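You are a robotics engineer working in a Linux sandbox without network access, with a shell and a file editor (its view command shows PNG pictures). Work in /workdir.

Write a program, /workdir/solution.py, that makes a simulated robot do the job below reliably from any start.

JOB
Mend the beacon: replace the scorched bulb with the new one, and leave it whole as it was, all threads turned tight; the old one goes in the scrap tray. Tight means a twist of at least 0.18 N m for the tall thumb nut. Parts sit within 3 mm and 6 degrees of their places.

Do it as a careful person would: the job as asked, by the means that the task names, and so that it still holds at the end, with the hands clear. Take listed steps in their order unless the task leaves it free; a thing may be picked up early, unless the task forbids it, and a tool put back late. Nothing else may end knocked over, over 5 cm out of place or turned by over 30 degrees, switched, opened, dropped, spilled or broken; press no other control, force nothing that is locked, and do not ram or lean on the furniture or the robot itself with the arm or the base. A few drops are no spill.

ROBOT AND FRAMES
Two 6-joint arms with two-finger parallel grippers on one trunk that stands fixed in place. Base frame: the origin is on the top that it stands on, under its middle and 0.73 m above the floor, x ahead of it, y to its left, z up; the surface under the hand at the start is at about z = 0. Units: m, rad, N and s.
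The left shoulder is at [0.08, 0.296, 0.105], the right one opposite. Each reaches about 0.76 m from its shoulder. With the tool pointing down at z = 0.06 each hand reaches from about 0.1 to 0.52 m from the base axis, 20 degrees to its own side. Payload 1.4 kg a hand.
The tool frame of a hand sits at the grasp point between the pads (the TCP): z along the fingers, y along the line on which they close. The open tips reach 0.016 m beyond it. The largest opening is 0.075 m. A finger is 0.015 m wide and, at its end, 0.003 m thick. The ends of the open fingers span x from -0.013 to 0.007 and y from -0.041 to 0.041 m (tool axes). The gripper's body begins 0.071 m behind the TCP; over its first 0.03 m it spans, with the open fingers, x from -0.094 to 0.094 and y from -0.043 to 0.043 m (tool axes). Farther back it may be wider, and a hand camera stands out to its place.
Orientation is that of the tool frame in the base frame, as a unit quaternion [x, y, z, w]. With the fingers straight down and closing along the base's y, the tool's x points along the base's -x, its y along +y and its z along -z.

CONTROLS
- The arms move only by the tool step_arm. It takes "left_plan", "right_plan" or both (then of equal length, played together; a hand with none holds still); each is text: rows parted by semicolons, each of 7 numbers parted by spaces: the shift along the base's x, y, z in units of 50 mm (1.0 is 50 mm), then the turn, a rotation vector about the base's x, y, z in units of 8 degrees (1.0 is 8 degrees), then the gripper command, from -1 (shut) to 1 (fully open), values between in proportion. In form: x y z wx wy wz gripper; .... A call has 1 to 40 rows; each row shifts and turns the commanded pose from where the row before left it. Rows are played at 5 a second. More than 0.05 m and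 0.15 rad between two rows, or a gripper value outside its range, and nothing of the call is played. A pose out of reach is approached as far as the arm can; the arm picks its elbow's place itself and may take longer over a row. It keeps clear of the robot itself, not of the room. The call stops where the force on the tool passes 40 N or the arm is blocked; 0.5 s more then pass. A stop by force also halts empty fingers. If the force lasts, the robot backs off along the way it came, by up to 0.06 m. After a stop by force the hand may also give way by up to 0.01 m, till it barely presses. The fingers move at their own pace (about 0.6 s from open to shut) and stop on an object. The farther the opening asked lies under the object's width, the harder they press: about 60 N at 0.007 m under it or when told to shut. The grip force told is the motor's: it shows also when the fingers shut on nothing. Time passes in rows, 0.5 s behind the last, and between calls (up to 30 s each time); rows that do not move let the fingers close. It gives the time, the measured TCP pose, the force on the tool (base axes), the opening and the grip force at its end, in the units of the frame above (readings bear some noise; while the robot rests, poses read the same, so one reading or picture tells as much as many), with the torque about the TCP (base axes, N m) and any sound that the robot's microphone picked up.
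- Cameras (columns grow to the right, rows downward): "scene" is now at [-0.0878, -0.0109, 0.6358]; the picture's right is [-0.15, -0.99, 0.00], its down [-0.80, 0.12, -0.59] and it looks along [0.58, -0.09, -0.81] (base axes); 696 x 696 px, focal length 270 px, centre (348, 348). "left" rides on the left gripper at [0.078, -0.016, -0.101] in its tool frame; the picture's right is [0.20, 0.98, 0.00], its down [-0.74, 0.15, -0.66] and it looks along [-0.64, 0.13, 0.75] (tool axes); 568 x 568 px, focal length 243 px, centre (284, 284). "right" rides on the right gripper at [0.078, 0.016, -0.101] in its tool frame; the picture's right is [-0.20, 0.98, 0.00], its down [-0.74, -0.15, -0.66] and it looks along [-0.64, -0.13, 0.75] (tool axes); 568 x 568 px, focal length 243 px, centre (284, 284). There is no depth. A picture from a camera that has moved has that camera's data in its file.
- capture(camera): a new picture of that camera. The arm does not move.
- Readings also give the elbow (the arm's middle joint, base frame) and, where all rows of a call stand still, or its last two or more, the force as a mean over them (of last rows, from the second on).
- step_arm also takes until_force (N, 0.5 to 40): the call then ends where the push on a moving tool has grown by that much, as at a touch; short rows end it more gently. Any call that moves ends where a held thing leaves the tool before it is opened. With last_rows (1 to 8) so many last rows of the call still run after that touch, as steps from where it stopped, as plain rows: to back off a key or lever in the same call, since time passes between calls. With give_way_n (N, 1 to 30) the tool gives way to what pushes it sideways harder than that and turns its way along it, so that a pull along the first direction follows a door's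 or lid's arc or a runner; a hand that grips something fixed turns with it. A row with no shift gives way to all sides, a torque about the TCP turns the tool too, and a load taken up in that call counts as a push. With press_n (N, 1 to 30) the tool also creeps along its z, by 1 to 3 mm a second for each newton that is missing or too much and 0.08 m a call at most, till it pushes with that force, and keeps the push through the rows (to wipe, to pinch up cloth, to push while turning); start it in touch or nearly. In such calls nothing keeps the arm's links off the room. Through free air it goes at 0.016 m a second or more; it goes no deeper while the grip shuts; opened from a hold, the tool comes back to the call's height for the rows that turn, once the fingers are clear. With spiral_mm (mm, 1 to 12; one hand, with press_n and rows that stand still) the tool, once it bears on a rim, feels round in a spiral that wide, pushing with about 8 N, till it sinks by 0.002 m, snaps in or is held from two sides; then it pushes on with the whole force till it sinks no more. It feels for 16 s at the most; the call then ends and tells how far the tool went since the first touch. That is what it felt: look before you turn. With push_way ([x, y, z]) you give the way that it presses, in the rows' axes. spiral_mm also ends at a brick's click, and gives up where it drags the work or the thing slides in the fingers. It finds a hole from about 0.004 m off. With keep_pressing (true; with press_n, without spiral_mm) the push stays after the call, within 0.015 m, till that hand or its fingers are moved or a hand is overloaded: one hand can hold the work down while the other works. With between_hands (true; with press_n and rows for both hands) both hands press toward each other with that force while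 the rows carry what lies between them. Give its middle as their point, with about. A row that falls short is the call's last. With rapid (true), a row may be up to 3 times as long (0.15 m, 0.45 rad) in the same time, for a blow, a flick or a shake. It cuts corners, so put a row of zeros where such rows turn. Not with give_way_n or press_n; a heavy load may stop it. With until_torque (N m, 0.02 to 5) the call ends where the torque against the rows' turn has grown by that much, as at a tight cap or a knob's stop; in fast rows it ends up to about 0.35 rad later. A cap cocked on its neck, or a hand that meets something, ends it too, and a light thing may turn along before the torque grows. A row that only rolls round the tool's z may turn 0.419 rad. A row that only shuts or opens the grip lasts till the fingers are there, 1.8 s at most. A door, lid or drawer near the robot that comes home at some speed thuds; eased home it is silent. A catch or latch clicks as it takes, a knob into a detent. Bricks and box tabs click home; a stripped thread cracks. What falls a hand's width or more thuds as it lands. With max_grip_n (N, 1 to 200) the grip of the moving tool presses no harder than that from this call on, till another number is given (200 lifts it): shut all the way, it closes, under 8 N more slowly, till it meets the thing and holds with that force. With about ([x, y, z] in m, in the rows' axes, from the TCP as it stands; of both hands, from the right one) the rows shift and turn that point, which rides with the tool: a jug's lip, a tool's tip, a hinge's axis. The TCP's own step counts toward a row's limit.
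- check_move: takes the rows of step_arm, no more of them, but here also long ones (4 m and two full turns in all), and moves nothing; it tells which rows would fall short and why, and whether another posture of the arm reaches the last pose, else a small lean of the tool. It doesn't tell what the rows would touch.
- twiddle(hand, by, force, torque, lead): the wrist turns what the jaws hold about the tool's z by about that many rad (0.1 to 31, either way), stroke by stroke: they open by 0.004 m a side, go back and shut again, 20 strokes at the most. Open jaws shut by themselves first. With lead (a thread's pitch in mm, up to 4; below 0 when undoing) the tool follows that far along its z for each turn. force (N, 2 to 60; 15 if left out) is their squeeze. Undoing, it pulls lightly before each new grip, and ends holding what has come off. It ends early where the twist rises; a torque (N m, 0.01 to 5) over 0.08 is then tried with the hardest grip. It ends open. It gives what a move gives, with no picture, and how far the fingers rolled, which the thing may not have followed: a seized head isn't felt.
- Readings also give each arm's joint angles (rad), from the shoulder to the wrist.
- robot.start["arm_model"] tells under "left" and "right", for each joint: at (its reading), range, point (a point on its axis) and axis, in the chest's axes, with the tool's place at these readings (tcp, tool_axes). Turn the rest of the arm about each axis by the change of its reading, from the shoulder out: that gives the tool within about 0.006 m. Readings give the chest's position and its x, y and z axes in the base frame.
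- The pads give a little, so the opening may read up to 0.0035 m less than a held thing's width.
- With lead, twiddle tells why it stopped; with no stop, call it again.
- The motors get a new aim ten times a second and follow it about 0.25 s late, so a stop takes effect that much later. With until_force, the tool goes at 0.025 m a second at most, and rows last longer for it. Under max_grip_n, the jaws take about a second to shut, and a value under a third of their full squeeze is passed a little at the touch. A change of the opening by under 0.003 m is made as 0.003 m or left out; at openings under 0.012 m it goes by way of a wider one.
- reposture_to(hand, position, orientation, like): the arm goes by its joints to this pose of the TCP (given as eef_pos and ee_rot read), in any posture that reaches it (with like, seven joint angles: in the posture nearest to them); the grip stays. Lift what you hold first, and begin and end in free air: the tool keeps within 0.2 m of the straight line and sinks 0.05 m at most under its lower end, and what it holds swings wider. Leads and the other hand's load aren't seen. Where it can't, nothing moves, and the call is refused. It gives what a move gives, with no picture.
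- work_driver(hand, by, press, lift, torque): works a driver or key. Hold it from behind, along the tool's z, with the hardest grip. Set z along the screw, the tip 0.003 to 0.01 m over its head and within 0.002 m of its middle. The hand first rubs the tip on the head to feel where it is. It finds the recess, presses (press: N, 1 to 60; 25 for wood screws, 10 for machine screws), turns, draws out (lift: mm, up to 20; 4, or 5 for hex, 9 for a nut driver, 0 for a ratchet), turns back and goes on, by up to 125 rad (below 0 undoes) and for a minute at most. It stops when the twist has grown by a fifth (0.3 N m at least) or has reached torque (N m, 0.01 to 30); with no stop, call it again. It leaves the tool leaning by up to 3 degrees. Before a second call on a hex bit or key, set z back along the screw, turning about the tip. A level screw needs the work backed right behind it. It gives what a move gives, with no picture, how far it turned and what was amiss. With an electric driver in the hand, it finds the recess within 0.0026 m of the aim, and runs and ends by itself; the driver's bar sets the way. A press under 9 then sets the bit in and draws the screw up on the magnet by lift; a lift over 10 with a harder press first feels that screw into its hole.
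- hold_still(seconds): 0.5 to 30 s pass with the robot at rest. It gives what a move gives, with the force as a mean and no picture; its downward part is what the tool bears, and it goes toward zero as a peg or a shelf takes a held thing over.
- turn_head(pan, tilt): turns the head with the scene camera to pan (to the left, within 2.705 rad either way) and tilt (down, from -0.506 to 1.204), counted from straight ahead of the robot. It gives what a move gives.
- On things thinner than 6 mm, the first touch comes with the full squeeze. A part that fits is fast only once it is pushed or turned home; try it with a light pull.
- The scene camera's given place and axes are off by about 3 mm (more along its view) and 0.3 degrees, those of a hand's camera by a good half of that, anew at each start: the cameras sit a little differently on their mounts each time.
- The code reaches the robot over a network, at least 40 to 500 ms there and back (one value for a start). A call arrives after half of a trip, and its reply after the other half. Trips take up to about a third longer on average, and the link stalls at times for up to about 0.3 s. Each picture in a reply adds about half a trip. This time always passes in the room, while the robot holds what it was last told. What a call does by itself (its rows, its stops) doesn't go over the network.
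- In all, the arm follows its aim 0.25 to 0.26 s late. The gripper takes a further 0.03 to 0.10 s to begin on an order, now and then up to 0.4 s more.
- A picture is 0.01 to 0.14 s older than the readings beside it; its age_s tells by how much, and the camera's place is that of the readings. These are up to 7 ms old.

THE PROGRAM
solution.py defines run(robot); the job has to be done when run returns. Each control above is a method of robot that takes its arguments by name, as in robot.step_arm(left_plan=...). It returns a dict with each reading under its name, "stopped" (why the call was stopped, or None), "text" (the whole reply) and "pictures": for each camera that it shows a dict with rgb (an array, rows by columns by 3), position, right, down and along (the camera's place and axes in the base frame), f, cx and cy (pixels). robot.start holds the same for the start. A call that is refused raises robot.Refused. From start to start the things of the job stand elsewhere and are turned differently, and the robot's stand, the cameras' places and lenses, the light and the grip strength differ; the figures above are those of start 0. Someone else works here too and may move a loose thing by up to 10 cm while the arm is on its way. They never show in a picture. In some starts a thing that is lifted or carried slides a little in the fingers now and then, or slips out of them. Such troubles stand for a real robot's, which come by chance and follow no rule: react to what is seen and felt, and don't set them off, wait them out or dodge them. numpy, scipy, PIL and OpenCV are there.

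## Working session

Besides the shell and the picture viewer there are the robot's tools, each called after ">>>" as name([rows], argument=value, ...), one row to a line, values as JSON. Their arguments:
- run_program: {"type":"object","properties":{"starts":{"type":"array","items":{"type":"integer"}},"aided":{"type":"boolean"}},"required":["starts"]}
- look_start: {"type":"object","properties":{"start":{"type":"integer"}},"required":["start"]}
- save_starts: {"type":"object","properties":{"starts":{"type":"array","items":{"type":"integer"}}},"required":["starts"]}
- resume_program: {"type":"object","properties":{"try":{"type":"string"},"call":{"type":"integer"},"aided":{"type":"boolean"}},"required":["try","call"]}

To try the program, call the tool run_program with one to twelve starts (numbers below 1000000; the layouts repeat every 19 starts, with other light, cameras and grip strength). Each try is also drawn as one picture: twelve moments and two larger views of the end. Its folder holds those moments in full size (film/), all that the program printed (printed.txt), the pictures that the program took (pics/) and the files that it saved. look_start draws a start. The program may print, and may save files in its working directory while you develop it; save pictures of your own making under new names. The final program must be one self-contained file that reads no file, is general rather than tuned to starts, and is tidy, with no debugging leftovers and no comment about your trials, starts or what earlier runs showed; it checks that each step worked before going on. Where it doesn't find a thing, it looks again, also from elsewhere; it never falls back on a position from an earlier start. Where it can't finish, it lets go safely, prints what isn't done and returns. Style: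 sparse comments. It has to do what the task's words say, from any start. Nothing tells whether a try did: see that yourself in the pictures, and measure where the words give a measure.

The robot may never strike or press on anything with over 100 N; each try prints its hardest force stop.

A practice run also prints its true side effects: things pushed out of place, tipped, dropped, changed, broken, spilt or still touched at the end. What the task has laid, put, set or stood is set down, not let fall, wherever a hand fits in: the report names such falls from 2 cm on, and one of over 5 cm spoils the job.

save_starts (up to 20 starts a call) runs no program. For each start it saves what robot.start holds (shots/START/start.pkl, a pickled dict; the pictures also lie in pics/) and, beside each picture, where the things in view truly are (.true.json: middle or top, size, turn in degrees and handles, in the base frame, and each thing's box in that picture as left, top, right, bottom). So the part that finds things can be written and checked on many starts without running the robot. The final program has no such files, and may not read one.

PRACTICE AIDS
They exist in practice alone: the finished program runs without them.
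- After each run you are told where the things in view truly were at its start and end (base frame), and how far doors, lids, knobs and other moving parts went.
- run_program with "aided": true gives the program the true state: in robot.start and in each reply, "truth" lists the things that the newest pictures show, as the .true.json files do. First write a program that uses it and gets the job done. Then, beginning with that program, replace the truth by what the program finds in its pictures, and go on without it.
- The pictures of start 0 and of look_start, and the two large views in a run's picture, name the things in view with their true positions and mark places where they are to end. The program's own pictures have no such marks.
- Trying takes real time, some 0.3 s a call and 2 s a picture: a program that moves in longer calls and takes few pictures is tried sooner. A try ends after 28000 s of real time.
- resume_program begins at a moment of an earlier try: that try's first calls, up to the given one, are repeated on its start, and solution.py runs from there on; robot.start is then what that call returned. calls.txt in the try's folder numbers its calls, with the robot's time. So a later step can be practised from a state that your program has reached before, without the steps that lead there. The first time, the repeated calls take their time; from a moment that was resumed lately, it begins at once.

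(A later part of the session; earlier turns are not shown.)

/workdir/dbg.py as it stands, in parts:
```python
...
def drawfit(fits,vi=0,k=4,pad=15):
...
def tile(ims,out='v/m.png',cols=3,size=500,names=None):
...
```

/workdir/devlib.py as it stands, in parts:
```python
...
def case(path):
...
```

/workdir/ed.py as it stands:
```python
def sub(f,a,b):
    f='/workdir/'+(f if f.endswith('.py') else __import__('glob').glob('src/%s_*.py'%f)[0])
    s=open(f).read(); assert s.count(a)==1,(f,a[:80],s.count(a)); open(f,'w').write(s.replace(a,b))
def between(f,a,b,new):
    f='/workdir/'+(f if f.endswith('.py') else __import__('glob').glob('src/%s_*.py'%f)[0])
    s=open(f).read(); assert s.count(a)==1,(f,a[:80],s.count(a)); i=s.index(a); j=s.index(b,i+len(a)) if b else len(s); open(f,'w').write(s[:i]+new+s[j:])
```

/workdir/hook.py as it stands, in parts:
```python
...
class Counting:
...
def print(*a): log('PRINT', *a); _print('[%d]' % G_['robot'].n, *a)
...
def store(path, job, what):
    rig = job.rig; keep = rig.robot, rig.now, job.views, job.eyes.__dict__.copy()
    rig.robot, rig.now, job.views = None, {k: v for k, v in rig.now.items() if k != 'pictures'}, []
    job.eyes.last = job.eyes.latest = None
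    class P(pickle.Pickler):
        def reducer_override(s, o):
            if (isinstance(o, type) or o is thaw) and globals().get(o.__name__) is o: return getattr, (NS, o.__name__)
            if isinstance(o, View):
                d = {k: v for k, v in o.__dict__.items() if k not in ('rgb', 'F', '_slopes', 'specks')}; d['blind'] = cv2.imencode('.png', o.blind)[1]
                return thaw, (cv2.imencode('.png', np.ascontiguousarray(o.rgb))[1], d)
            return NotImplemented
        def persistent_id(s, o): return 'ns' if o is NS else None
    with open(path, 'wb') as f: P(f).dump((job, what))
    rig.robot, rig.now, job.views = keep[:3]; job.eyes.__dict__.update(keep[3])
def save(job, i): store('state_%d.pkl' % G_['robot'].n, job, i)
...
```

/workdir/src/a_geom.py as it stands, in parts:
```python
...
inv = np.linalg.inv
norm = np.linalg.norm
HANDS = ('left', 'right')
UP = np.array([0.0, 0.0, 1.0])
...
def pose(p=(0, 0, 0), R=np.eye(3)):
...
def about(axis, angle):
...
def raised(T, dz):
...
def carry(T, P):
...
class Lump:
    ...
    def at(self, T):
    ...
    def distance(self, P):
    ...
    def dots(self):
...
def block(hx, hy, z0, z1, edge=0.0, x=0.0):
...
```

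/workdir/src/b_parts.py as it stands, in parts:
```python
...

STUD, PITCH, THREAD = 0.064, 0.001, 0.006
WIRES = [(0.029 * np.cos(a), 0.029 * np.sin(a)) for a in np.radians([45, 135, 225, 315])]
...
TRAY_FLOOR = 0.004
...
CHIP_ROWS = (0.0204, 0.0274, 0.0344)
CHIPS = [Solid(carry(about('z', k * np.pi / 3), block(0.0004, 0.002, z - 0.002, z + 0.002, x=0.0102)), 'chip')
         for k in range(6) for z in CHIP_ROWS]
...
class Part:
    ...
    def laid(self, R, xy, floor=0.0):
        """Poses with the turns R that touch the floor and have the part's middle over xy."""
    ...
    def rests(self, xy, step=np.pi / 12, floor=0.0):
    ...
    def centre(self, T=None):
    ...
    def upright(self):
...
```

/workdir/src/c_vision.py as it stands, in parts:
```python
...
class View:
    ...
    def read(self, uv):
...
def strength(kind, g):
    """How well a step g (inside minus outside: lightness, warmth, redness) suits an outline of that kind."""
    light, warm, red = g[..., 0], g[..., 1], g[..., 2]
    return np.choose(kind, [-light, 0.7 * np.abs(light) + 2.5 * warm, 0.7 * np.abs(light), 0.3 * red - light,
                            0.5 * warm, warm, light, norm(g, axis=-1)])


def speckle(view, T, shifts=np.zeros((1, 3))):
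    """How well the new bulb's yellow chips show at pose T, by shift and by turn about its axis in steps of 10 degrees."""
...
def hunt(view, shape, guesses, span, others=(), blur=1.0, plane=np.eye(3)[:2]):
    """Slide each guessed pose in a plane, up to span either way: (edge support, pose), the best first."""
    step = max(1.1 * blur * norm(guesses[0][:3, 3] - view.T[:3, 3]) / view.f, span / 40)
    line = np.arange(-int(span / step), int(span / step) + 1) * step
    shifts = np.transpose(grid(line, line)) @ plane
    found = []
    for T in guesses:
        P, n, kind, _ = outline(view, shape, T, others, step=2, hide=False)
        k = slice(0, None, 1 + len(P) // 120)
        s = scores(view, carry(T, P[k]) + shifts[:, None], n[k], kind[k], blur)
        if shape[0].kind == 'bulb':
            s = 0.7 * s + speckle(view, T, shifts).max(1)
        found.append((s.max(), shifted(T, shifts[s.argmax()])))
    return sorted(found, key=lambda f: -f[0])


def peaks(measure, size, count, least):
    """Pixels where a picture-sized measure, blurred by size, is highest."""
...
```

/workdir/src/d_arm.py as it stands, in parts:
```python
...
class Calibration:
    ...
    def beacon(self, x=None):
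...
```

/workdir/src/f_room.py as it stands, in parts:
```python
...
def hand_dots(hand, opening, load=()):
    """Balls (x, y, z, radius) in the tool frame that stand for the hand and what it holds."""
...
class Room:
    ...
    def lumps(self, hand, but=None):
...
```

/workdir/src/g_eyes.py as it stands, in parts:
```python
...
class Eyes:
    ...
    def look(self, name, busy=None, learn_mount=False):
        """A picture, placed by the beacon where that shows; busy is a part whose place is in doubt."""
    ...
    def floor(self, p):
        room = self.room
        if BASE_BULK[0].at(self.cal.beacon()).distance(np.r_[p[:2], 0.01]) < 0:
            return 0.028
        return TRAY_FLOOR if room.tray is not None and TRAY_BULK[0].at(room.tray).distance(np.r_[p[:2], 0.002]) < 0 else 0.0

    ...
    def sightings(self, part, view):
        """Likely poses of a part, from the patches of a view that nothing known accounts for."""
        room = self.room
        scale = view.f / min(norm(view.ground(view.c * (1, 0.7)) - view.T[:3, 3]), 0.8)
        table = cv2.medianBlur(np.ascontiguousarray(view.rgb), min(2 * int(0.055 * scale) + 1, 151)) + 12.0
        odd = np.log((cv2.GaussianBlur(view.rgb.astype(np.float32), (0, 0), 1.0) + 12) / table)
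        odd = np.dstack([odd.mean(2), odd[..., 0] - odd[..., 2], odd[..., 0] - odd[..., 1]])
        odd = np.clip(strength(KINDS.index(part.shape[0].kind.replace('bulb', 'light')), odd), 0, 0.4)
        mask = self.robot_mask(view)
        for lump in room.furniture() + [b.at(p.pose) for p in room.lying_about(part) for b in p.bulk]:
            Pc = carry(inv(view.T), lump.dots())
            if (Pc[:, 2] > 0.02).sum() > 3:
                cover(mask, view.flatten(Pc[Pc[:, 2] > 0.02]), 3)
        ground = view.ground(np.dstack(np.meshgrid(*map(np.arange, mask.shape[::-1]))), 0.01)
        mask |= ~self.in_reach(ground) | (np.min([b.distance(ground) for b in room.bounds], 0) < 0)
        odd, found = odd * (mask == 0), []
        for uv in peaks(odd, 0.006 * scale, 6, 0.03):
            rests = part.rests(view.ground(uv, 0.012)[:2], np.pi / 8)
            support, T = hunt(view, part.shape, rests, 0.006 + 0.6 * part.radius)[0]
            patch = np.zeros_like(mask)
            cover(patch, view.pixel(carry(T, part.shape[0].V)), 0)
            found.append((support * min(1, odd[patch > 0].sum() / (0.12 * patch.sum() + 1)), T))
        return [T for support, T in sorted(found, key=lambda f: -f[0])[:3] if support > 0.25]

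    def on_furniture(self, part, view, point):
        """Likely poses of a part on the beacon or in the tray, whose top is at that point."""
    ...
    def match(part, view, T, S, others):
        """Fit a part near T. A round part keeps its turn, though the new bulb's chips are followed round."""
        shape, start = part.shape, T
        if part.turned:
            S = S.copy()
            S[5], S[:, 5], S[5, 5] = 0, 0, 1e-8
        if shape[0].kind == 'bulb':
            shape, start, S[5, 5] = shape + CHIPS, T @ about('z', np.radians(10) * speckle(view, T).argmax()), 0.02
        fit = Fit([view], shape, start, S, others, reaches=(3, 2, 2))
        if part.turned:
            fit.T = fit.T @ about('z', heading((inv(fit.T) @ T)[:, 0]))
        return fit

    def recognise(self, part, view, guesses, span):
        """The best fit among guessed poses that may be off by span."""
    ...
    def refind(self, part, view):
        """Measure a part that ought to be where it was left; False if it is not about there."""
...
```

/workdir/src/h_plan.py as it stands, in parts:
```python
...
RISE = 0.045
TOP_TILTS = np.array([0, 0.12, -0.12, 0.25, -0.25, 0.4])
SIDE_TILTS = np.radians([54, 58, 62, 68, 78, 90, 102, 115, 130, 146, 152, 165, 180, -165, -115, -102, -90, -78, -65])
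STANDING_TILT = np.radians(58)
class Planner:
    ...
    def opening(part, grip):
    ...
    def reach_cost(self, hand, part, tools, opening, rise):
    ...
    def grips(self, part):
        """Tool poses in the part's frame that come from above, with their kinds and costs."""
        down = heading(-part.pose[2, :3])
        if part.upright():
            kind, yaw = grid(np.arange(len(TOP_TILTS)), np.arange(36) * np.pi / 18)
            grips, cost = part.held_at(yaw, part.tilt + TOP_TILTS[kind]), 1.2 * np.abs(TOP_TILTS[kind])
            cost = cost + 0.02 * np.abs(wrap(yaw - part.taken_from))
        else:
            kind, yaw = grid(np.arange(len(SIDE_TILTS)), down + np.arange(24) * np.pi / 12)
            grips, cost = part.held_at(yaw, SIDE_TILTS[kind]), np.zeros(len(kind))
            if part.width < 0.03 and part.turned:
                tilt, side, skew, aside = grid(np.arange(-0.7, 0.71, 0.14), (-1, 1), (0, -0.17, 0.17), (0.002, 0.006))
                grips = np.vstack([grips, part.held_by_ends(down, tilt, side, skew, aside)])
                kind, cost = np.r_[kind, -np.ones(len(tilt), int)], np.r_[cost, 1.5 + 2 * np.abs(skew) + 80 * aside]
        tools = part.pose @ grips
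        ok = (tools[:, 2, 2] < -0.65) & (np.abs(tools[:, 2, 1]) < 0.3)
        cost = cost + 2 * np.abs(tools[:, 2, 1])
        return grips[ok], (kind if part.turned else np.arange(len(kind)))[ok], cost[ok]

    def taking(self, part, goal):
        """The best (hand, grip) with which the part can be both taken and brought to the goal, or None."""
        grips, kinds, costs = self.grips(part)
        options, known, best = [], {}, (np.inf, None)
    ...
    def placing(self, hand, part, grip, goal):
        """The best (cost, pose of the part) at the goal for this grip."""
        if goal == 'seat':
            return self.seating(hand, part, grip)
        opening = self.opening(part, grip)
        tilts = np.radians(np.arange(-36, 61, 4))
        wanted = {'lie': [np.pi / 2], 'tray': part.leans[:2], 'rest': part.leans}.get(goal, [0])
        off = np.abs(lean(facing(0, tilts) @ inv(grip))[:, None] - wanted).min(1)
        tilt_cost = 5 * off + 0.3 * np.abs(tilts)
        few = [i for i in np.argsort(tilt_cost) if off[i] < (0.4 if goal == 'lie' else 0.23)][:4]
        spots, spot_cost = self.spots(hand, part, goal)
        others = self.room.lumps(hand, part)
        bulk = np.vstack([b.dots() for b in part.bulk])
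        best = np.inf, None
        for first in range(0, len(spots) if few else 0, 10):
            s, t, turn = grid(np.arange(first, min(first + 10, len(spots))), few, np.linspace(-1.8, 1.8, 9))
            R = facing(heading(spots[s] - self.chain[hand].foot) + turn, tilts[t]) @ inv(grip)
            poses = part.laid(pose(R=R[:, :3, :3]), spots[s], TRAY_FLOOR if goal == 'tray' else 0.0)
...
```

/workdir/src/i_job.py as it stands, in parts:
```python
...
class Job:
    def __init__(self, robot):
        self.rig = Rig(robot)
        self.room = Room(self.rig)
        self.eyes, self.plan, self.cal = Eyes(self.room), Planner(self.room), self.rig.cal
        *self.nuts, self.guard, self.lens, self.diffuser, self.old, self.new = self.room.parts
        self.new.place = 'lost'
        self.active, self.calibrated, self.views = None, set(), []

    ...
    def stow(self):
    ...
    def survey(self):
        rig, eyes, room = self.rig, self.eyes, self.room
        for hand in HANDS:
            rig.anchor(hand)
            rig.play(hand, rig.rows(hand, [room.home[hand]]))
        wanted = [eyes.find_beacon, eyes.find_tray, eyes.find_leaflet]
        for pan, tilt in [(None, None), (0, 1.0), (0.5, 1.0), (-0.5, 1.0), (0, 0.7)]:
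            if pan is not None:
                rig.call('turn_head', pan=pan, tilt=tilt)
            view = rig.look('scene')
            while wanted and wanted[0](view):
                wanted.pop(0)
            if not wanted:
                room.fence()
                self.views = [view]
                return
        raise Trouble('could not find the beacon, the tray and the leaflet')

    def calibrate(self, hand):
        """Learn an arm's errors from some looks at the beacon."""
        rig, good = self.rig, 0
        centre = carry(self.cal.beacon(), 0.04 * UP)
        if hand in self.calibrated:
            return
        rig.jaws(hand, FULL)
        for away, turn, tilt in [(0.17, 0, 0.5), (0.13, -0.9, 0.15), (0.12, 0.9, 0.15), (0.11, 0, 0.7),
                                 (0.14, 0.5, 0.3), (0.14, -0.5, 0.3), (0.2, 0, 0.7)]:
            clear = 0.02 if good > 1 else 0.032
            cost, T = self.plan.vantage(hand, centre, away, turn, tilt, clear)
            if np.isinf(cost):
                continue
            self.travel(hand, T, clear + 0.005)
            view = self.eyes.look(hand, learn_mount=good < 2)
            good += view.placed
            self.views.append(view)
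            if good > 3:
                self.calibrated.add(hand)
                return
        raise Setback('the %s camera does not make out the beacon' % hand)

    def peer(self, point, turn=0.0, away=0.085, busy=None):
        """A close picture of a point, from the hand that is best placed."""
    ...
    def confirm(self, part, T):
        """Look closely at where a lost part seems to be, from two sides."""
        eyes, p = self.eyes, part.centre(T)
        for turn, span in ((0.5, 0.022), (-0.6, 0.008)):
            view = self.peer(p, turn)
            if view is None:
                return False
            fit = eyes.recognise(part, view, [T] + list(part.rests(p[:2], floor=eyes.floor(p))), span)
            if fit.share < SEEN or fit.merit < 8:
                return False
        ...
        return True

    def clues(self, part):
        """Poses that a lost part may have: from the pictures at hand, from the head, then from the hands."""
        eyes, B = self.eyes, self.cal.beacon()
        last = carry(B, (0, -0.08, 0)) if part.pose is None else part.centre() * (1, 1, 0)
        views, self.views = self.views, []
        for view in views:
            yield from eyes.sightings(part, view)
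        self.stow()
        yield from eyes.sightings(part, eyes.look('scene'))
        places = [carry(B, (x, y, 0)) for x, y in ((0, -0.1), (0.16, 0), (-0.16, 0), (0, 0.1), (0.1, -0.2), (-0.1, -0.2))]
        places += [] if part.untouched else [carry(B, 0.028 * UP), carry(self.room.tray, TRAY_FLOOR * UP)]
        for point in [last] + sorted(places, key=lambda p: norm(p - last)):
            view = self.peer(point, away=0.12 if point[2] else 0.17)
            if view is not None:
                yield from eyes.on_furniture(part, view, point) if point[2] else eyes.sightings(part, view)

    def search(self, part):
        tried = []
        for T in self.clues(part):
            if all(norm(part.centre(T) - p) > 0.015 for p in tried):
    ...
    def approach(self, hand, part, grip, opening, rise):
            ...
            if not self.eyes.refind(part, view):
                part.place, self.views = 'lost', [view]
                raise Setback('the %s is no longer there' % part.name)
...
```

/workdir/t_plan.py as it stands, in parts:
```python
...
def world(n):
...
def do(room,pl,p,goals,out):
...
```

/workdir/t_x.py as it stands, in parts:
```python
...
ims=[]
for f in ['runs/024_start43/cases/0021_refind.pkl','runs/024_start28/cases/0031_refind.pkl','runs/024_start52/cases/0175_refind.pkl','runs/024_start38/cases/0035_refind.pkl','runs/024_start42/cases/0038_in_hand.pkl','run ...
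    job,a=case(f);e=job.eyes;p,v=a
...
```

```bash
cd /workdir; cut -c1-150 /tmp/b2.txt | tr -d "'" | awk '{print}' | sed 's/_in_hand//; s/False//'
```

```text
023 20/0041 (99 0.73 54) (99 0.72 56) 0.75 0.78   (tilt 87/87, yaw -95, [19.1, 2.3, 0.3])
023 20/0059 (30 0.22 -1) (95 0.67 58) -0.10 0.87 WIDE True (tilt 10/8, , [20.0, 2.0, 0.9])
023 20/0063 (62 0.48 26) (99 0.68 65) 0.21 0.89 WIDE True (tilt 72/74, yaw -118, [19.6, 2.6, -1.7])
023 20/0223 (93 0.75 58) (98 0.79 61) 0.81 0.81   (tilt 12/11, , [20.4, 3.4, 1.1])
023 20/0240 (105 0.83 63) (105 0.81 70) 0.88 0.88   (tilt 0/0, , [20.7, 5.9, 0.3])
023 20/0244 (104 0.80 65) (108 0.84 70) 0.88 0.88   (tilt 0/0, , [20.3, 6.6, 0.7])
023 20/0247 (108 0.83 66) (102 0.80 69) 0.88 0.88   (tilt 0/0, , [21.0, 7.2, 0.7])
023 20/0250 (108 0.83 65) (101 0.77 68) 0.88 0.88   (tilt 0/0, , [20.3, 7.1, 0.5])
023 22/0028 (88 0.74 51) (91 0.73 56) 0.75 0.75   (tilt 82/83, yaw -177, [-3.7, -0.0, 4.6])
023 22/0045 (101 0.71 65) (99 0.71 64) 0.77 0.77   (tilt 13/13, , [-2.8, 2.6, 0.1])
023 22/0202 (88 0.64 57) (92 0.66 57) 0.88 0.88   (tilt 1/1, , [1.9, 5.1, -0.2])
023 22/0206 (87 0.63 52) (96 0.68 56) 0.88 0.89   (tilt 0/1, , [1.8, 5.5, -0.5])
023 25/0048 (79 0.61 46) (91 0.72 54) 0.85 0.89   (tilt 90/87, yaw 90, [1.7, -1.3, 1.0])
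023 25/0065 (93 0.74 57) (95 0.75 61) 0.67 0.66   (tilt 12/13, , [2.3, 0.7, 1.3])
023 25/0214 (111 0.85 64) (102 0.76 67) 0.75 0.74   (tilt 1/1, , [2.0, 2.4, -0.1])
023 25/0218 (108 0.81 63) (102 0.74 66) 0.73 0.72   (tilt 0/1, , [2.2, 2.4, -0.4])
023 26/0041 (75 0.69 46) (82 0.77 49) 0.74 0.75   (tilt 81/82, yaw 137, [5.6, -2.6, 0.8])
023 26/0059 (95 0.73 57) (103 0.79 61) 0.80 0.80   (tilt 13/14, , [3.8, -3.0, 1.0])
023 26/0244 (91 0.72 59) (107 0.84 71) 0.79 0.77   (tilt 1/1, , [0.9, -7.1, 2.5])
023 26/0248 (85 0.68 57) (100 0.77 68) 0.81 0.82   (tilt 0/1, , [0.3, -6.7, 1.2])
023 26/0251 (89 0.70 60) (99 0.76 68) 0.81 0.81   (tilt 0/1, , [0.6, -6.3, 1.3])
023 28/0038 (104 0.77 63) (98 0.75 62) 0.65 0.63   (tilt 10/12, , [2.9, -3.9, 2.0])
023 28/0189 (98 0.75 60) (101 0.75 64) 0.84 0.85   (tilt 1/1, , [4.0, -2.2, -0.3])
023 28/0193 (90 0.68 57) (97 0.72 60) 0.85 0.86   (tilt 0/0, , [4.4, -1.5, 0.3])
023 35/0038 (96 0.60 44) (96 0.61 45) 0.88 0.88   (tilt 90/91, yaw -1, [-4.5, 9.9, 0.7])
023 35/0055 (94 0.73 60) (95 0.73 61) 0.66 0.68   (tilt 12/12, , [1.0, 1.8, 1.2])
023 35/0204 (104 0.76 67) (108 0.79 70) 0.82 0.82   (tilt 0/0, , [-0.2, 6.7, 0.6])
023 35/0208 (97 0.70 65) (107 0.77 69) 0.81 0.81   (tilt 0/0, , [-0.8, 6.9, 0.5])
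023 35/0211 (97 0.71 65) (112 0.77 68) 0.81 0.81   (tilt 0/0, , [-0.3, 6.8, 0.7])
023 36/0045 (68 0.64 39) (67 0.64 38) 0.69 0.70   (tilt 82/83, yaw 178, [-2.7, 0.6, 0.8])
023 36/0063 (102 0.78 63) (100 0.76 64) 0.65 0.65   (tilt 13/12, , [-2.7, 1.1, 1.8])
023 36/0219 (93 0.74 58) (96 0.76 59) 0.78 0.78   (tilt 0/1, , [-3.0, 3.6, -0.7])
023 36/0223 (83 0.67 54) (90 0.70 58) 0.76 0.76   (tilt 0/0, , [-3.2, 4.1, -0.2])
023 37/0028 (76 0.69 46) (78 0.71 46) 0.76 0.75   (tilt 82/83, yaw -170, [18.2, -4.4, 0.5])
023 37/0055 (77 0.58 49) (81 0.61 51) 0.89 0.89   (tilt 13/14, , [17.3, 1.5, 0.5])
023 37/0245 (84 0.66 50) (92 0.72 58) 0.81 0.82   (tilt 0/2, , [15.4, -3.2, 0.2])
023 37/0249 (85 0.66 54) (93 0.74 58) 0.82 0.83   (tilt 0/2, , [15.9, -3.6, 0.1])
023 37/0252 (86 0.68 53) (91 0.72 56) 0.82 0.82   (tilt 0/2, , [16.1, -3.3, 0.3])
023 37/0255 (83 0.64 50) (88 0.70 53) 0.81 0.82   (tilt 0/2, , [16.4, -4.0, 0.5])
024 25/0031 (55 0.35 15) (101 0.67 59) 0.59 0.83 WIDE True (tilt 86/87, yaw 92, [3.2, -2.9, -1.0])
024 25/0033 (77 0.47 34) (104 0.69 60) 0.71 0.76 WIDE True (tilt 85/87, yaw 92, [3.6, -3.5, -1.5])
024 25/0035 (97 0.60 52) (107 0.69 63) 0.76 0.79   (tilt 90/87, yaw 96, [2.5, -0.3, 2.3])
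024 25/0052 (73 0.59 46) (78 0.62 48) 0.87 0.87   (tilt 13/13, , [2.4, -1.9, 1.2])
024 25/0209 (91 0.74 59) (91 0.72 60) 0.70 0.70   (tilt 1/1, , [1.4, -1.2, -0.5])
024 25/0213 (84 0.68 52) (88 0.73 57) 0.69 0.70   (tilt 0/0, , [1.7, -1.2, -0.3])
024 25/0215 (87 0.71 55) (90 0.73 57) 0.68 0.68   (tilt 0/0, , [1.0, -1.4, 0.1])
024 25/0218 (89 0.72 57) (94 0.75 61) 0.69 0.69   (tilt 0/0, , [1.4, -1.8, -0.5])
024 25/0228_seated (101 0.76 63) (44 0.32 13) 0.84 0.18  True (tilt 0/0, , [1.8, -2.0, 0.3])
024 28/0038 (91 0.68 59) (89 0.66 59) 0.81 0.81   (tilt 10/11, , [-0.1, -2.0, 1.1])
024 28/0042 (62 0.46 18) (78 0.66 42) 0.08 0.78 WIDE True (tilt 71/67, yaw -175, [1.1, -4.6, -5.4])
024 28/0060 (77 0.71 46) (85 0.84 50) 0.73 0.74   (tilt 82/82, yaw -171, [-1.1, -1.3, -0.4])
024 28/0078 (90 0.68 55) (88 0.67 56) 0.79 0.79   (tilt 12/13, , [-0.7, -1.8, 0.6])
024 28/0274 (93 0.71 56) (94 0.73 61) 0.89 0.88   (tilt 0/1, , [-0.5, -1.8, -0.1])
024 28/0278 (83 0.64 51) (91 0.71 58) 0.86 0.86   (tilt 1/1, , [-0.6, -1.9, 0.2])
024 28/0281 (85 0.65 52) (93 0.70 59) 0.88 0.86   (tilt 0/1, , [0.4, -1.2, 0.1])
024 28/0284 (86 0.66 52) (92 0.71 60) 0.86 0.86   (tilt 0/0, , [-0.6, -1.6, 0.5])
024 28/0294_seated (88 0.67 47) (43 0.31 10) 0.89 0.21  True (tilt 0/0, , [-0.0, -1.5, 0.3])
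024 38/0028 (101 0.74 65) (102 0.75 65) 0.64 0.64   (tilt 12/12, , [1.4, -3.4, 1.6])
024 38/0182 (101 0.81 59) (98 0.78 61) 0.82 0.81   (tilt 0/1, , [0.7, 1.5, 0.3])
024 38/0186 (91 0.73 56) (97 0.78 61) 0.83 0.81   (tilt 0/0, , [1.2, 2.4, 0.2])
024 38/0189 (95 0.78 57) (96 0.77 60) 0.81 0.80   (tilt 0/0, , [0.7, 2.0, 0.1])
024 38/0192 (93 0.76 57) (97 0.78 60) 0.81 0.82   (tilt 0/0, , [1.0, 2.1, 0.1])
024 38/0202_seated (99 0.76 58) (44 0.32 11) 0.85 0.18  True (tilt 0/0, , [0.9, 2.0, 0.3])
024 40/0028 (82 0.62 51) (77 0.57 52) 0.64 0.65   (tilt 13/12, , [3.3, 0.6, 0.6])
024 40/0184 (100 0.79 64) (103 0.81 67) 0.76 0.76   (tilt 1/1, , [1.8, 0.3, -0.2])
024 40/0188 (88 0.69 55) (95 0.74 61) 0.74 0.75   (tilt 0/0, , [1.7, -0.7, 0.6])
024 40/0191 (91 0.71 58) (95 0.74 62) 0.77 0.77   (tilt 0/0, , [2.1, -0.6, 0.2])
024 40/0193 (92 0.72 57) (105 0.79 66) 0.75 0.78   (tilt 0/0, , [1.7, -0.6, -0.1])
024 40/0203_seated (106 0.80 68) (49 0.36 16) 0.83 0.17  True (tilt 0/0, , [2.4, -0.4, 0.3])
024 42/0038 (91 0.83 56) (94 0.89 60) 0.74 0.76   (tilt 82/80, yaw 173, [2.1, -1.4, 0.2])
024 42/0056 (68 0.53 40) (83 0.63 52) 0.69 0.66   (tilt 13/14, , [1.1, -1.8, 0.5])
024 42/0230 (94 0.69 55) (95 0.70 56) 0.64 0.63   (tilt 1/1, , [0.1, -0.2, -1.0])
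024 42/0234 (85 0.63 46) (89 0.65 53) 0.63 0.60   (tilt 0/1, , [-0.3, -0.5, -1.4])
024 42/0237 (84 0.62 44) (88 0.64 52) 0.64 0.60   (tilt 0/1, , [-0.1, -0.8, -0.7])
024 42/0240 (82 0.61 46) (87 0.65 50) 0.64 0.62   (tilt 0/1, , [-0.4, 0.0, -0.5])
024 42/0250_seated (96 0.73 59) (44 0.32 12) 0.75 0.11  True (tilt 0/0, , [0.9, -0.8, 0.3])
024 43/0028 (76 0.70 42) (79 0.74 41) 0.69 0.70   (tilt 83/83, yaw -163, [-2.6, -2.4, 0.8])
024 43/0055 (47 0.37 15) (86 0.55 45) 0.26 0.86 WIDE True (tilt 4/168, , [-1.3, 3.0, -12.7])
024 46/0028 (91 0.69 57) (89 0.70 56) 0.64 0.64   (tilt 12/13, , [1.2, -1.4, 0.8])
024 46/0184 (84 0.69 50) (83 0.69 50) 0.78 0.78   (tilt 0/0, , [2.6, -0.8, -0.1])
024 46/0188 (76 0.63 48) (81 0.67 50) 0.77 0.76   (tilt 0/0, , [2.6, 0.1, -0.3])
024 46/0199_seated (74 0.62 36) (68 0.57 28) 0.79 0.80  True (tilt 0/0, , [2.4, -0.1, 0.3])
024 48/0047 (81 0.76 53) (81 0.78 53) 0.81 0.79   (tilt 82/83, yaw 165, [4.1, -2.0, -0.3])
024 48/0065 (88 0.65 54) (86 0.65 52) 0.78 0.75   (tilt 12/13, , [3.6, -3.1, 1.4])
024 48/0213 (91 0.67 59) (106 0.73 70) 0.89 0.90   (tilt 0/1, , [3.1, -3.1, 0.0])
024 48/0217 (83 0.61 57) (104 0.73 66) 0.89 0.90   (tilt 0/0, , [2.6, -3.3, -0.9])
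024 48/0219 (85 0.63 56) (106 0.74 66) 0.89 0.90   (tilt 0/0, , [2.4, -3.9, -0.2])
024 48/0229_seated (99 0.76 57) (46 0.32 14) 0.88 0.22  True (tilt 0/0, , [2.7, -2.0, 0.3])
024 49/0028 (82 0.59 45) (95 0.67 51) 0.68 0.68   (tilt 2/3, , [1.0, 1.7, 1.4])
024 49/0190 (82 0.67 50) (82 0.67 50) 0.76 0.72   (tilt 1/1, , [-0.4, -0.2, -0.1])
024 49/0193 (82 0.67 48) (77 0.62 47) 0.73 0.73   (tilt 0/0, , [-0.5, 1.1, 0.2])
024 49/0203_seated (64 0.49 32) (32 0.24 3) 0.74 0.18  True (tilt 0/0, , [-0.6, 0.4, 0.3])
024 50/0038 (63 0.58 36) (66 0.61 38) 0.72 0.72   (tilt 83/83, yaw 167, [1.1, -3.3, 0.1])
024 50/0056 (88 0.67 47) (89 0.73 54) 0.78 0.75   (tilt 6/6, , [0.4, -1.5, 0.2])
024 50/0207 (87 0.69 50) (85 0.66 53) 0.82 0.82   (tilt 0/1, , [-0.5, -2.3, -0.6])
024 50/0211 (83 0.65 48) (91 0.71 51) 0.81 0.81   (tilt 0/0, , [0.2, -3.1, -0.2])
024 50/0214 (85 0.67 47) (84 0.65 50) 0.82 0.82   (tilt 0/0, , [-0.2, -2.9, -0.0])
024 50/0225_seated (101 0.76 60) (42 0.30 9) 0.83 0.17  True (tilt 0/0, , [0.7, -3.1, 0.3])
024 52/0028 (94 0.71 58) (91 0.69 57) 0.65 0.65   (tilt 12/12, , [4.6, -1.1, 1.3])
024 52/0182 (81 0.66 55) (93 0.76 59) 0.77 0.78   (tilt 0/0, , [3.7, 1.4, 0.0])
024 52/0186 (81 0.65 53) (85 0.68 57) 0.76 0.77   (tilt 0/1, , [3.5, 0.9, 0.8])
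024 52/0189 (82 0.66 54) (90 0.72 59) 0.78 0.78   (tilt 0/1, , [3.5, 1.2, 0.7])
024 52/0192 (80 0.64 55) (89 0.72 58) 0.77 0.77   (tilt 0/0, , [3.5, 1.0, 0.4])
024 52/0202_seated (88 0.69 52) (41 0.31 11) 0.81 0.15  True (tilt 0/0, , [3.1, 1.1, 0.3])
024 53/0074 (85 0.65 49) (87 0.66 50) 0.66 0.67   (tilt 12/13, , [-2.0, -0.3, 0.7])
024 53/0220 (95 0.75 62) (99 0.79 64) 0.81 0.80   (tilt 0/0, , [-1.8, 0.7, 0.3])
024 53/0224 (87 0.69 60) (95 0.75 62) 0.79 0.78   (tilt 0/0, , [-1.7, 0.8, 0.1])
024 53/0227 (90 0.70 60) (90 0.70 60) 0.79 0.78   (tilt 0/1, , [-1.9, 0.9, -0.0])
024 53/0238_seated (77 0.63 40) (40 0.30 9) 0.80 0.15  True (tilt 0/0, , [-1.6, 1.2, 0.3])
```

```bash
cd /workdir; python - <<'EOF'
import sys; sys.path.insert(0,'/workdir')
from ed import *
sub('c','''    return np.choose(kind, [-light, 0.7 * np.abs(light) + 2.5 * warm, 0.7 * np.abs(light), 0.3 * red - light,
                            0.5 * warm, warm, light, norm(g, axis=-1)])''','''    either = norm(g, axis=-1)
    return np.choose(kind, [-light, 0.7 * np.abs(light) + 2.5 * warm, either, 0.3 * red - light, 0.5 * warm, warm, light, either])''')
EOF
OMP_NUM_THREADS=1 python t_bulb.py 'runs/024_start4[23]/cases/*refind.pkl' 'runs/024_start25/cases/*refind.pkl' | cut -c1-140; ls runs/024_start48/pics | grep -v json | awk -F_ '$1>=243 && $1<=250'; python - <<'EOF'
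import cv2,glob
from dbg import tile
fs=[f for f in sorted(glob.glob('/workdir/runs/024_start48/pics/*.png'))]
print(len(fs),fs[:3])
EOF
```

```text
024 25/0024_refind (108 0.87 63) (108 0.90 63) 0.73 0.73  True ('tilt 88/90', 'yaw 1', [2.4, -1.0, -0.0])
024 25/0042_refind (92 0.69 55) (94 0.69 57) 0.87 0.89  True ('tilt 91/90', 'yaw 91', [2.8, -1.6, 0.2])
024 25/0045_refind (76 0.72 40) (75 0.71 44) 0.80 0.79  True ('tilt 90/90', 'yaw 90', [2.0, -2.6, -0.1])
024 25/0059_refind (71 0.44 29) (84 0.49 38) 0.79 0.81  True ('tilt 0/0', '', [3.6, -6.0, -0.5])
024 25/0202_refind (92 0.88 57) (95 0.91 58) 0.83 0.83  True ('tilt 0/0', '', [1.9, -2.6, -0.5])
024 42/0031_refind (87 0.70 55) (91 0.77 57) 0.84 0.85  True ('tilt 92/90', 'yaw 0', [1.5, -0.6, 0.4])
024 42/0045_refind (26 0.24 2) (101 0.89 61) 0.25 0.85 WIDE True ('tilt 90/90', 'yaw 90', [2.1, -1.3, -0.2])
024 42/0049_refind (82 0.74 49) (86 0.74 53) 0.73 0.73  True ('tilt 89/90', 'yaw 89', [0.7, -1.3, -0.1])
024 42/0063_refind (87 0.48 38) (101 0.55 50) 0.76 0.73  True ('tilt 0/0', '', [1.5, -0.9, 0.2])
024 42/0223_refind (80 0.76 49) (84 0.76 54) 0.77 0.80  True ('tilt 1/0', '', [0.9, -2.9, 0.3])
024 43/0021_refind (86 0.71 50) (83 0.68 52) 0.83 0.82  True ('tilt 89/90', 'yaw 0', [-3.8, -1.8, 1.2])
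024 43/0035_refind (32 0.29 4) (72 0.63 40) 0.28 0.78 WIDE True ('tilt 90/90', 'yaw -91', [-2.2, -2.6, -0.6])
024 43/0048_refind (31 0.29 3) (80 0.70 48) 0.23 0.88 WIDE True ('tilt 89/90', 'yaw -90', [-1.2, -0.3, -0.7])
024 43/0062_refind (38 0.21 2) (96 0.60 57) 0.16 0.89 WIDE True ('tilt 179/180', '', [-0.3, 3.3, -0.4])
243_right.png
248_left.png
85 ['/workdir/runs/024_start48/pics/000_left.png', '/workdir/runs/024_start48/pics/000_right.png', '/workdir/runs/024_start48/pics/000_scene.png']
```

```bash
cd /workdir; ls runs/024_start48/cases | awk -F_ '$1>=243 && $1<=250'; cat > t_x.py <<'EOF'
from devlib import *
ims=[]
job,a=case('runs/024_start48/cases/0245_sightings.pkl');ims.append(a[1].rgb)
job,a=case('runs/024_start48/cases/0247_beacon.pkl');ims.append(a[0].rgb[::-1,::-1])
job,a=case('runs/024_start25/cases/0059_refind.pkl');job.eyes.refind(*a);ims.append(drawfit(job.eyes.last[2],k=4,pad=25))
tile(ims,cols=3,size=560)
EOF
python t_x.py; python -c "
import cv2;a=cv2.imread('v/m.png');print(a.shape)"
```

```text
0243_beacon.pkl
0245_beacon.pkl
0245_confirm.pkl
0245_sightings.pkl
0247_beacon.pkl
0249_beacon.pkl
(560, 1680, 3)
```

View /workdir/v/m.png

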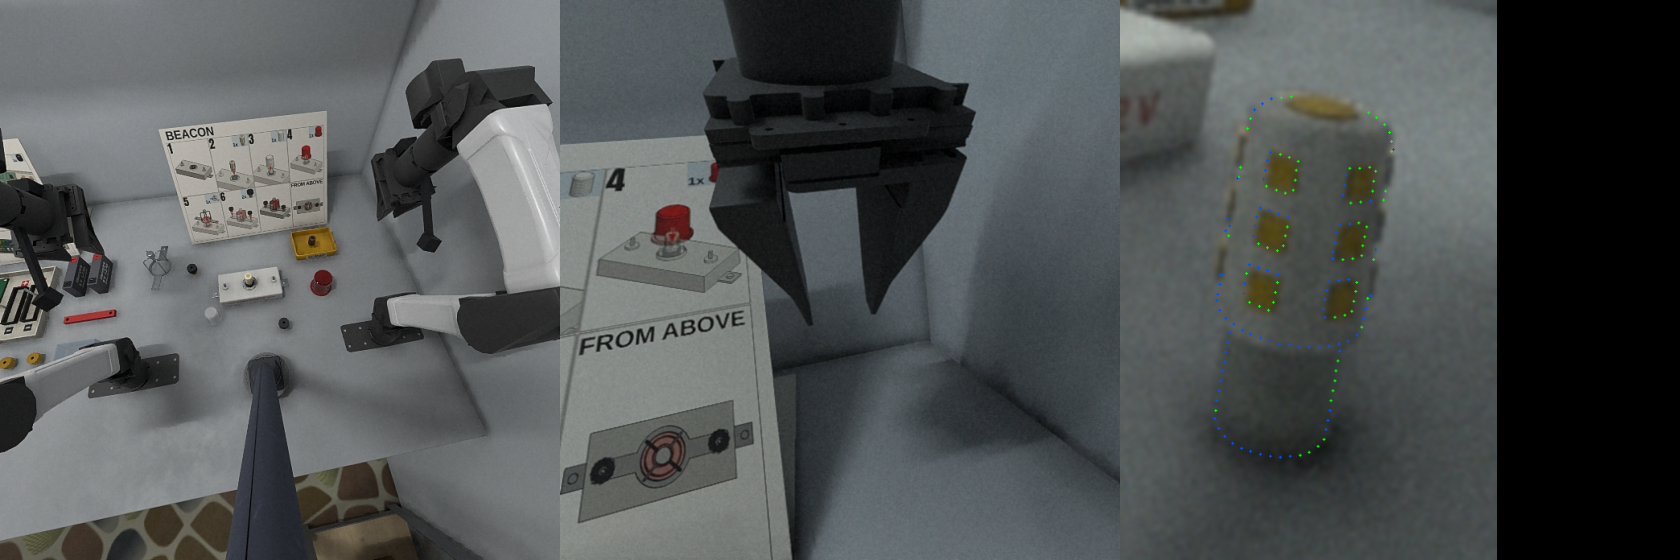

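```bash
cd /workdir; python - <<'EOF'
import re,glob,numpy as np,collections
D=collections.defaultdict(list)
for f in glob.glob('runs/02[34]_*/trace.txt'):
    for l in open(f):
        m=re.search(r'(refind|in_hand|seated) (.*?) \((\d+) ([\d.]+) (-?\d+)\) \((\d+) ([\d.]+) (-?\d+)\)',l)
        if m and not (m[1]=='refind' and 'False' in l):
            c,s,me=max([(int(m[3]),float(m[4]),int(m[5])),(int(m[6]),float(m[7]),int(m[8]))],key=lambda x:x[2])
            D[m[1],m[2]].append((s,me,me*s/max(c,1)))
for k in sorted(D):
    a=np.array(D[k]);print(k,len(a),'share',np.percentile(a[:,0],[0,5,50]).round(2),'merit',np.percentile(a[:,1],[0,5,50]).round(),'per',np.percentile(a[:,2],[0,5,50]).round(2))
EOF
cat > t_x.py <<'EOF'
from devlib import *
job,a=case('runs/024_start48/cases/0245_confirm.pkl');p,T=a
for n,span in ((247,0.022),(249,0.008)):
    j,b=case('runs/024_start48/cases/%04d_beacon.pkl'%n);v=b[0];p=j.diffuser;c=p.centre(T)
    fit=j.eyes.recognise(p,v,[T]+list(p.rests(c[:2])),span);print(fs(fit),len(fit.good));T=fit.T
EOF
python t_x.py
```

```text
('in_hand', 'diffuser') 80 share [0.31 0.52 0.63] merit [10. 31. 53.] per [0.07 0.2  0.34]
('in_hand', 'guard') 107 share [0.25 0.37 0.67] merit [  3.  27. 103.] per [0.01 0.11 0.38]
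('in_hand', 'lens') 83 share [0.63 0.66 0.83] merit [60. 64. 89.] per [0.39 0.42 0.57]
('in_hand', 'new bulb') 98 share [0.47 0.55 0.71] merit [18. 22. 31.] per [0.2  0.29 0.44]
('in_hand', 'scorched bulb') 35 share [0.75 0.77 0.88] merit [36. 37. 41.] per [0.5  0.51 0.6 ]
('in_hand', 'thumb nut') 134 share [0.68 0.81 0.88] merit [25. 32. 40.] per [0.41 0.51 0.59]
('refind', 'diffuser') 38 share [0.49 0.5  0.59] merit [17. 24. 40.] per [0.11 0.15 0.25]
('refind', 'guard') 57 share [0.57 0.6  0.7 ] merit [57. 68. 99.] per [0.26 0.28 0.38]
('refind', 'lens') 38 share [0.85 0.89 0.95] merit [ 90.  97. 105.] per [0.61 0.64 0.7 ]
('refind', 'new bulb') 95 share [0.48 0.55 0.71] merit [16. 20. 33.] per [0.2  0.28 0.41]
('refind', 'scorched bulb') 23 share [0.81 0.85 0.9 ] merit [40. 44. 48.] per [0.53 0.57 0.62]
('refind', 'thumb nut') 81 share [0.76 0.9  0.98] merit [35. 39. 42.] per [0.56 0.61 0.68]
('seated', 'diffuser') 19 share [0.49 0.52 0.58] merit [22. 28. 40.] per [0.16 0.17 0.25]
('seated', 'guard') 18 share [0.32 0.59 0.72] merit [13. 67. 96.] per [0.06 0.31 0.41]
('seated', 'lens') 19 share [0.9  0.91 0.96] merit [ 95. 101. 106.] per [0.64 0.67 0.7 ]
('seated', 'new bulb') 19 share [0.51 0.54 0.67] merit [18. 21. 35.] per [0.2  0.24 0.39]
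('seated', 'thumb nut') 108 share [0.78 0.82 0.92] merit [32. 36. 42.] per [0.48 0.53 0.61]
(29 0.41 11) 70
(14 0.67 10) 21
```

```bash
cd /workdir; cat > /tmp/e4.py <<'EOF'
import sys; sys.path.insert(0,'/workdir')
from ed import *
sub('b','block(0.0004, 0.002, z - 0.002, z + 0.002, x=0.0102)','block(0.0004, 0.0021, z - 0.0021, z + 0.0021, x=0.0102)')
sub('g','''        if part.turned:
            fit.T = fit.T @''','''        if shape[0].kind == 'bulb':
            fit.share = max(fit.share, 0.8 * speckle(view, fit.T).max())
        if part.turned:
            fit.T = fit.T @''')
sub('i','fit.merit < 8:','fit.merit < 14:')
between('i','''    def clues(self''','''    def search(self''','''    def clues(self, part):
        """Poses that a lost part may have: on what it may have fallen onto, as the head sees, then as the hands see."""
        eyes, B = self.eyes, self.cal.beacon()
        last = carry(B, (0, -0.08, 0)) if part.pose is None else part.centre() * (1, 1, 0)
        tops = [] if part.untouched else [carry(B, TOP * UP), carry(self.room.tray, TRAY_FLOOR * UP)]
        places = [carry(B, (x, y, 0)) for x, y in ((0, -0.1), (0.16, 0), (-0.16, 0), (0, 0.1), (0.1, -0.2), (-0.1, -0.2))]

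        def looks(points):
            for point in points:
                view = self.peer(point, away=0.12 if point[2] else 0.17)
                if view is not None:
                    yield from eyes.on_furniture(part, view, point) if point[2] else eyes.sightings(part, view)

        yield from looks([p for p in tops if abs(p[2] - eyes.floor(last)) < 0.001])
        self.stow()
        yield from eyes.sightings(part, eyes.look('scene'))
        yield from looks([last] + sorted(places + tops, key=lambda p: norm(p - last)))

''')
sub('i','''self.active, self.calibrated, self.views = None, set(), []''','''self.active, self.calibrated = None, set()''')
sub('i','''                self.views = [view]
''','')
sub('i','''            view = self.eyes.look(hand, learn_mount=good < 2)
            good += view.placed
            self.views.append(view)
''','''            good += self.eyes.look(hand, learn_mount=good < 2).placed
''')
s=open('/workdir/src/i_job.py').read().replace("part.place, self.views = 'lost', [view]","part.place = 'lost'");open('/workdir/src/i_job.py','w').write(s)
sub('b','STUD, PITCH, THREAD = 0.064, 0.001, 0.006','TOP, STUD, PITCH, THREAD = 0.028, 0.064, 0.001, 0.006')
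sub('g','return 0.028','return TOP')
sub('g','''        odd, found = odd * (mask == 0), []
        for uv in peaks(odd, 0.006 * scale, 6, 0.03):''','''        odd, found = odd * (mask == 0), []

        def likely(P):
            away = 0 * P[..., 0] if part.pose is None else norm(P[..., :2] - part.centre()[:2], axis=-1)
            return np.interp(away, (0.12, 0.3), (1, 0.5))

        for uv in peaks(odd * likely(ground), 0.006 * scale, 6, 0.03):''')
sub('g','''            found.append((support * min(1, odd[patch > 0].sum() / (0.12 * patch.sum() + 1)), T))
        return [T for support, T in sorted(found, key=lambda f: -f[0])[:3] if support > 0.25]''','''            support *= min(1, odd[patch > 0].sum() / (0.12 * patch.sum() + 1))
            found += [(support * likely(T[:3, 3]), T)] if support > 0.25 else []
        return [T for _, T in sorted(found, key=lambda f: -f[0])[:3]]''')
sub('hook.py',"keep = rig.robot, rig.now, job.views, job.eyes.__dict__.copy()","keep = rig.robot, rig.now, job.eyes.__dict__.copy()")
sub('hook.py',"rig.robot, rig.now, job.views = None, {k: v for k, v in rig.now.items() if k != 'pictures'}, []","rig.robot, rig.now = None, {k: v for k, v in rig.now.items() if k != 'pictures'}")
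sub('hook.py',"rig.robot, rig.now, job.views = keep[:3]; job.eyes.__dict__.update(keep[3])","rig.robot, rig.now = keep[:2]; job.eyes.__dict__.update(keep[2])")
EOF
python /tmp/e4.py; grep -n "views" src/i_job.py; cat t_scene.py | head -30
cat > t_tumble.py <<'EOF'
from t_plan import *
import collections
rng=np.random.default_rng(int(sys.argv[1]));res=collections.defaultdict(list)
for n in map(int,sys.argv[2:]):
    rig,room,pl=world(n);out=[];P=room.parts
    if do(room,pl,P[-1],['stand','lie'],out)=='lie':do(room,pl,P[-1],['stand'],out)
    for p in P[:2]:
        p.pose=raised(p.pose,.006);do(room,pl,p,['stand'],out)
    for p in P[2:5]:do(room,pl,p,['stand'],out)
    for p in P[1:5]+P[6:]:
      keep=p.pose
      for a in p.leans[1:]:
        while True:
            t=rng.uniform();xy=keep[:2,3]*t+(1-t)*room.cal.beacon()[:2,3]+rng.normal(size=2)*0.03
            p.pose=p.laid(about('z',rng.uniform(0,6.28))@about('y',a)@about('z',np.pi/2),xy)
            D=np.vstack([b.at(p.pose).dots() for b in p.bulk])
            if min(b.distance(D).min() for b in room.lumps('left',p))>0.002: break
        out=[];seq=[]
        while len(seq)<4 and not p.upright():
            g=do(room,pl,p,job_goals(p) if 'job_goals' in globals() else ['stand','lie'],out);seq.append(g)
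            if g is None:break
        res[p.name,round(np.degrees(a))].append('%d:%s'%(n,'>'.join(map(str,seq))))
      p.pose=keep
for k,v in res.items():print(k,*v)
EOF
export OMP_NUM_THREADS=1; time (python t_tumble.py 1 0 3 5 15 > /tmp/p1.txt 2>&1 & python t_tumble.py 2 1 9 10 17 > /tmp/p2.txt 2>&1; wait); cat /tmp/p1.txt /tmp/p2.txt
```

```text
from devlib import *
class R:
    def __init__(s,st): s.start=st
ims=[]
for n in map(int,sys.argv[1:] or range(19)):
    st,T=shot(n);rig=Rig(R(st));room=Room(rig);e=Eyes(room);room.parts[-1].place='lost'
    v=View(st['pictures']['scene'],'scene');t=time.time()
    ok=e.find_beacon(v);B=rig.cal.beacon();room.fence()
    c=T['red lens'][0];out=f"{n} B {ok} {(B[:2,3]-c['centre'][:2])*1e3} {np.degrees(heading(B[:,0]))-c['yaw']:.1f}"
    ok=e.find_tray(v);c=T['scrap tray'][0]
    out+=f" | tray {(room.tray[:2,3]-c['centre'][:2])*1e3} {wrap(np.degrees(heading(room.tray[:,0]))-c['yaw'],180):.1f}" if ok else ' | NO TRAY'
    ok=e.find_leaflet(v);c=min(T['leaflet'],key=lambda t:abs(t['centre'][1]-B[1,3]))
    out+=f" | leaf {(carry(room.leaflet,(0,.091,0))[:2]-c['centre'][:2])*1e3} {wrap(np.degrees(heading(room.leaflet[:,0]))-c['yaw'],180):.1f}" if ok else ' | NO LEAF'
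    p=room.parts[-1];f=e.sightings(p,v);c=T['new bulb'][0]
    if f: out+=f" | bulb {len(f)} {(p.centre(f[0])-c['centre'])*1e3}"
    print(out,round(time.time()-t,1))
    if len(sys.argv)>1:
        odd,mask=e.dbg;im=v.rgb.copy();im[mask>0]//=2;im[...,1]=np.where(mask>0,im[...,1],np.minimum(255,im[...,1]+odd*300))
        for s_,T_ in f: cv2.putText(im,'%.2f'%s_,tuple(v.pixel(p.centre(T_)).astype(int).tolist()),0,.35,(255,0,0))
        ims.append(im[130:560,130:560])
if ims: tile(ims,cols=3,size=600)
('thumb nut', 67) 0:stand 3:stand 5:stand 15:stand
('thumb nut', 90) 0:lie>stand 3:lie>stand 5:lie>stand 15:lie>stand
('thumb nut', 180) 0:None 3:None 5:None 15:None
('guard', 99) 0:lie>stand 3:lie>stand 5:lie>stand 15:lie>stand
('lens', 97) 0:stand 3:lie>stand 5:None 15:stand
('lens', 180) 0:lie>stand 3:lie>stand 5:lie>stand 15:lie>stand
('diffuser', 90) 0:lie>stand 3:lie>stand 5:None 15:lie>stand
('diffuser', 180) 0:None 3:None 5:lie>stand 15:lie>stand
('new bulb', 90) 0:lie>stand 3:lie>stand 5:lie>stand 15:lie>stand
('new bulb', 180) 0:None 3:None 5:None 15:None
('thumb nut', 67) 1:stand 9:stand 10:stand 17:lie>stand
('thumb nut', 90) 1:lie>stand 9:lie>stand 10:lie>stand 17:lie>stand
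('thumb nut', 180) 1:None 9:None 10:None 17:None
('guard', 99) 1:lie>stand 9:lie>stand 10:lie>stand 17:lie>stand
('lens', 97) 1:stand 9:stand 10:stand 17:stand
('lens', 180) 1:lie>stand 9:lie>stand 10:lie>stand 17:lie>stand
('diffuser', 90) 1:lie>stand 9:lie>stand 10:lie>stand 17:lie>stand
('diffuser', 180) 1:None 9:None 10:lie>stand 17:lie>stand
('new bulb', 90) 1:lie>stand 9:lie>stand 10:lie>stand 17:stand
('new bulb', 180) 1:None 9:None 10:None 17:None
real	1m29.830s
user	2m54.051s
sys	0m3.420s
```

```bash
cd /workdir; cat > /tmp/e5.py <<'EOF'
import sys; sys.path.insert(0,'/workdir')
from ed import *
sub('h','''SIDE_TILTS = np.radians([54, 58, 62, 68, 78, 90, 102, 115, 130, 146, 152, 165, 180, -165, -115, -102, -90, -78, -65])''',
'''SIDE_TILTS = np.radians([54, 58, 62, 68, 78, 90, 102, 115, 130, 146, 156, 168, -168, -156, -146, -115, -102, -90, -78, -65])''')
sub('h','''        tools = part.pose @ grips
        ok = (tools[:, 2, 2] < -0.65) & (np.abs(tools[:, 2, 1]) < 0.3)
        cost = cost + 2 * np.abs(tools[:, 2, 1])
        return grips[ok], (kind if part.turned else np.arange(len(kind)))[ok], cost[ok]
''','''        tools = part.pose @ grips
        tips = carry(tools, hand_dots('left', part.width)[:, :3])[..., 2].min(1) - carry(part.pose, part.V)[:, 2].min()
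        lift = np.maximum(0.003 - tips, 0)
        ok = (tools[:, 2, 2] < -0.65) & (np.abs(tools[:, 2, 1]) < 0.3) & (lift < 0.005)
        cost = cost + 2 * np.abs(tools[:, 2, 1]) + 300 * lift
        grips = inv(part.pose) @ raised(tools, lift)
        return grips[ok], (kind if part.turned else np.arange(len(kind)))[ok], cost[ok]
''')
sub('h',"(0.4 if goal == 'lie' else 0.23)][:4]","(0.6 if goal == 'lie' else 0.23)][:6 if off.min() > 0.1 or part.pose[2, 2] < -0.7 else 4]")
sub('t_tumble.py',"            if g is None:break","""            if g is None:
                gr,k,c=pl.grips(p);seq.append('take%d'%sum(np.isfinite(pl.reach_cost(h,p,p.pose@gr,pl.opening(p,gr[0]),RISE)).sum() for h in HANDS));break""")
EOF
python /tmp/e5.py; export OMP_NUM_THREADS=1; time (python t_tumble.py 1 0 3 5 15 > /tmp/p1.txt 2>&1 & python t_tumble.py 2 1 9 10 17 > /tmp/p2.txt 2>&1; wait); cat /tmp/p1.txt /tmp/p2.txt | grep 'None\|180\|rror'
```

```text
('thumb nut', 180) 0:None>take84 3:None>take41 5:None>take95 15:None>take96
('lens', 97) 0:stand 3:lie>stand 5:None>take0 15:stand
('lens', 180) 0:lie>stand 3:lie>stand 5:lie>stand 15:lie>stand
('diffuser', 90) 0:lie>stand 3:lie>stand 5:None>take0 15:lie>stand
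('diffuser', 180) 0:None>take1 3:None>take19 5:lie>stand 15:lie>stand
('new bulb', 180) 0:None>take50 3:None>take38 5:None>take9 15:None>take101
('thumb nut', 180) 1:None>take59 9:None>take81 10:None>take36 17:None>take105
('lens', 180) 1:lie>stand 9:lie>stand 10:lie>stand 17:lie>stand
('diffuser', 180) 1:None>take42 9:None>take52 10:lie>stand 17:lie>stand
('new bulb', 180) 1:None>take119 9:None>take40 10:None>take92 17:None>take42
real	2m16.158s
user	4m29.308s
sys	0m1.085s
```

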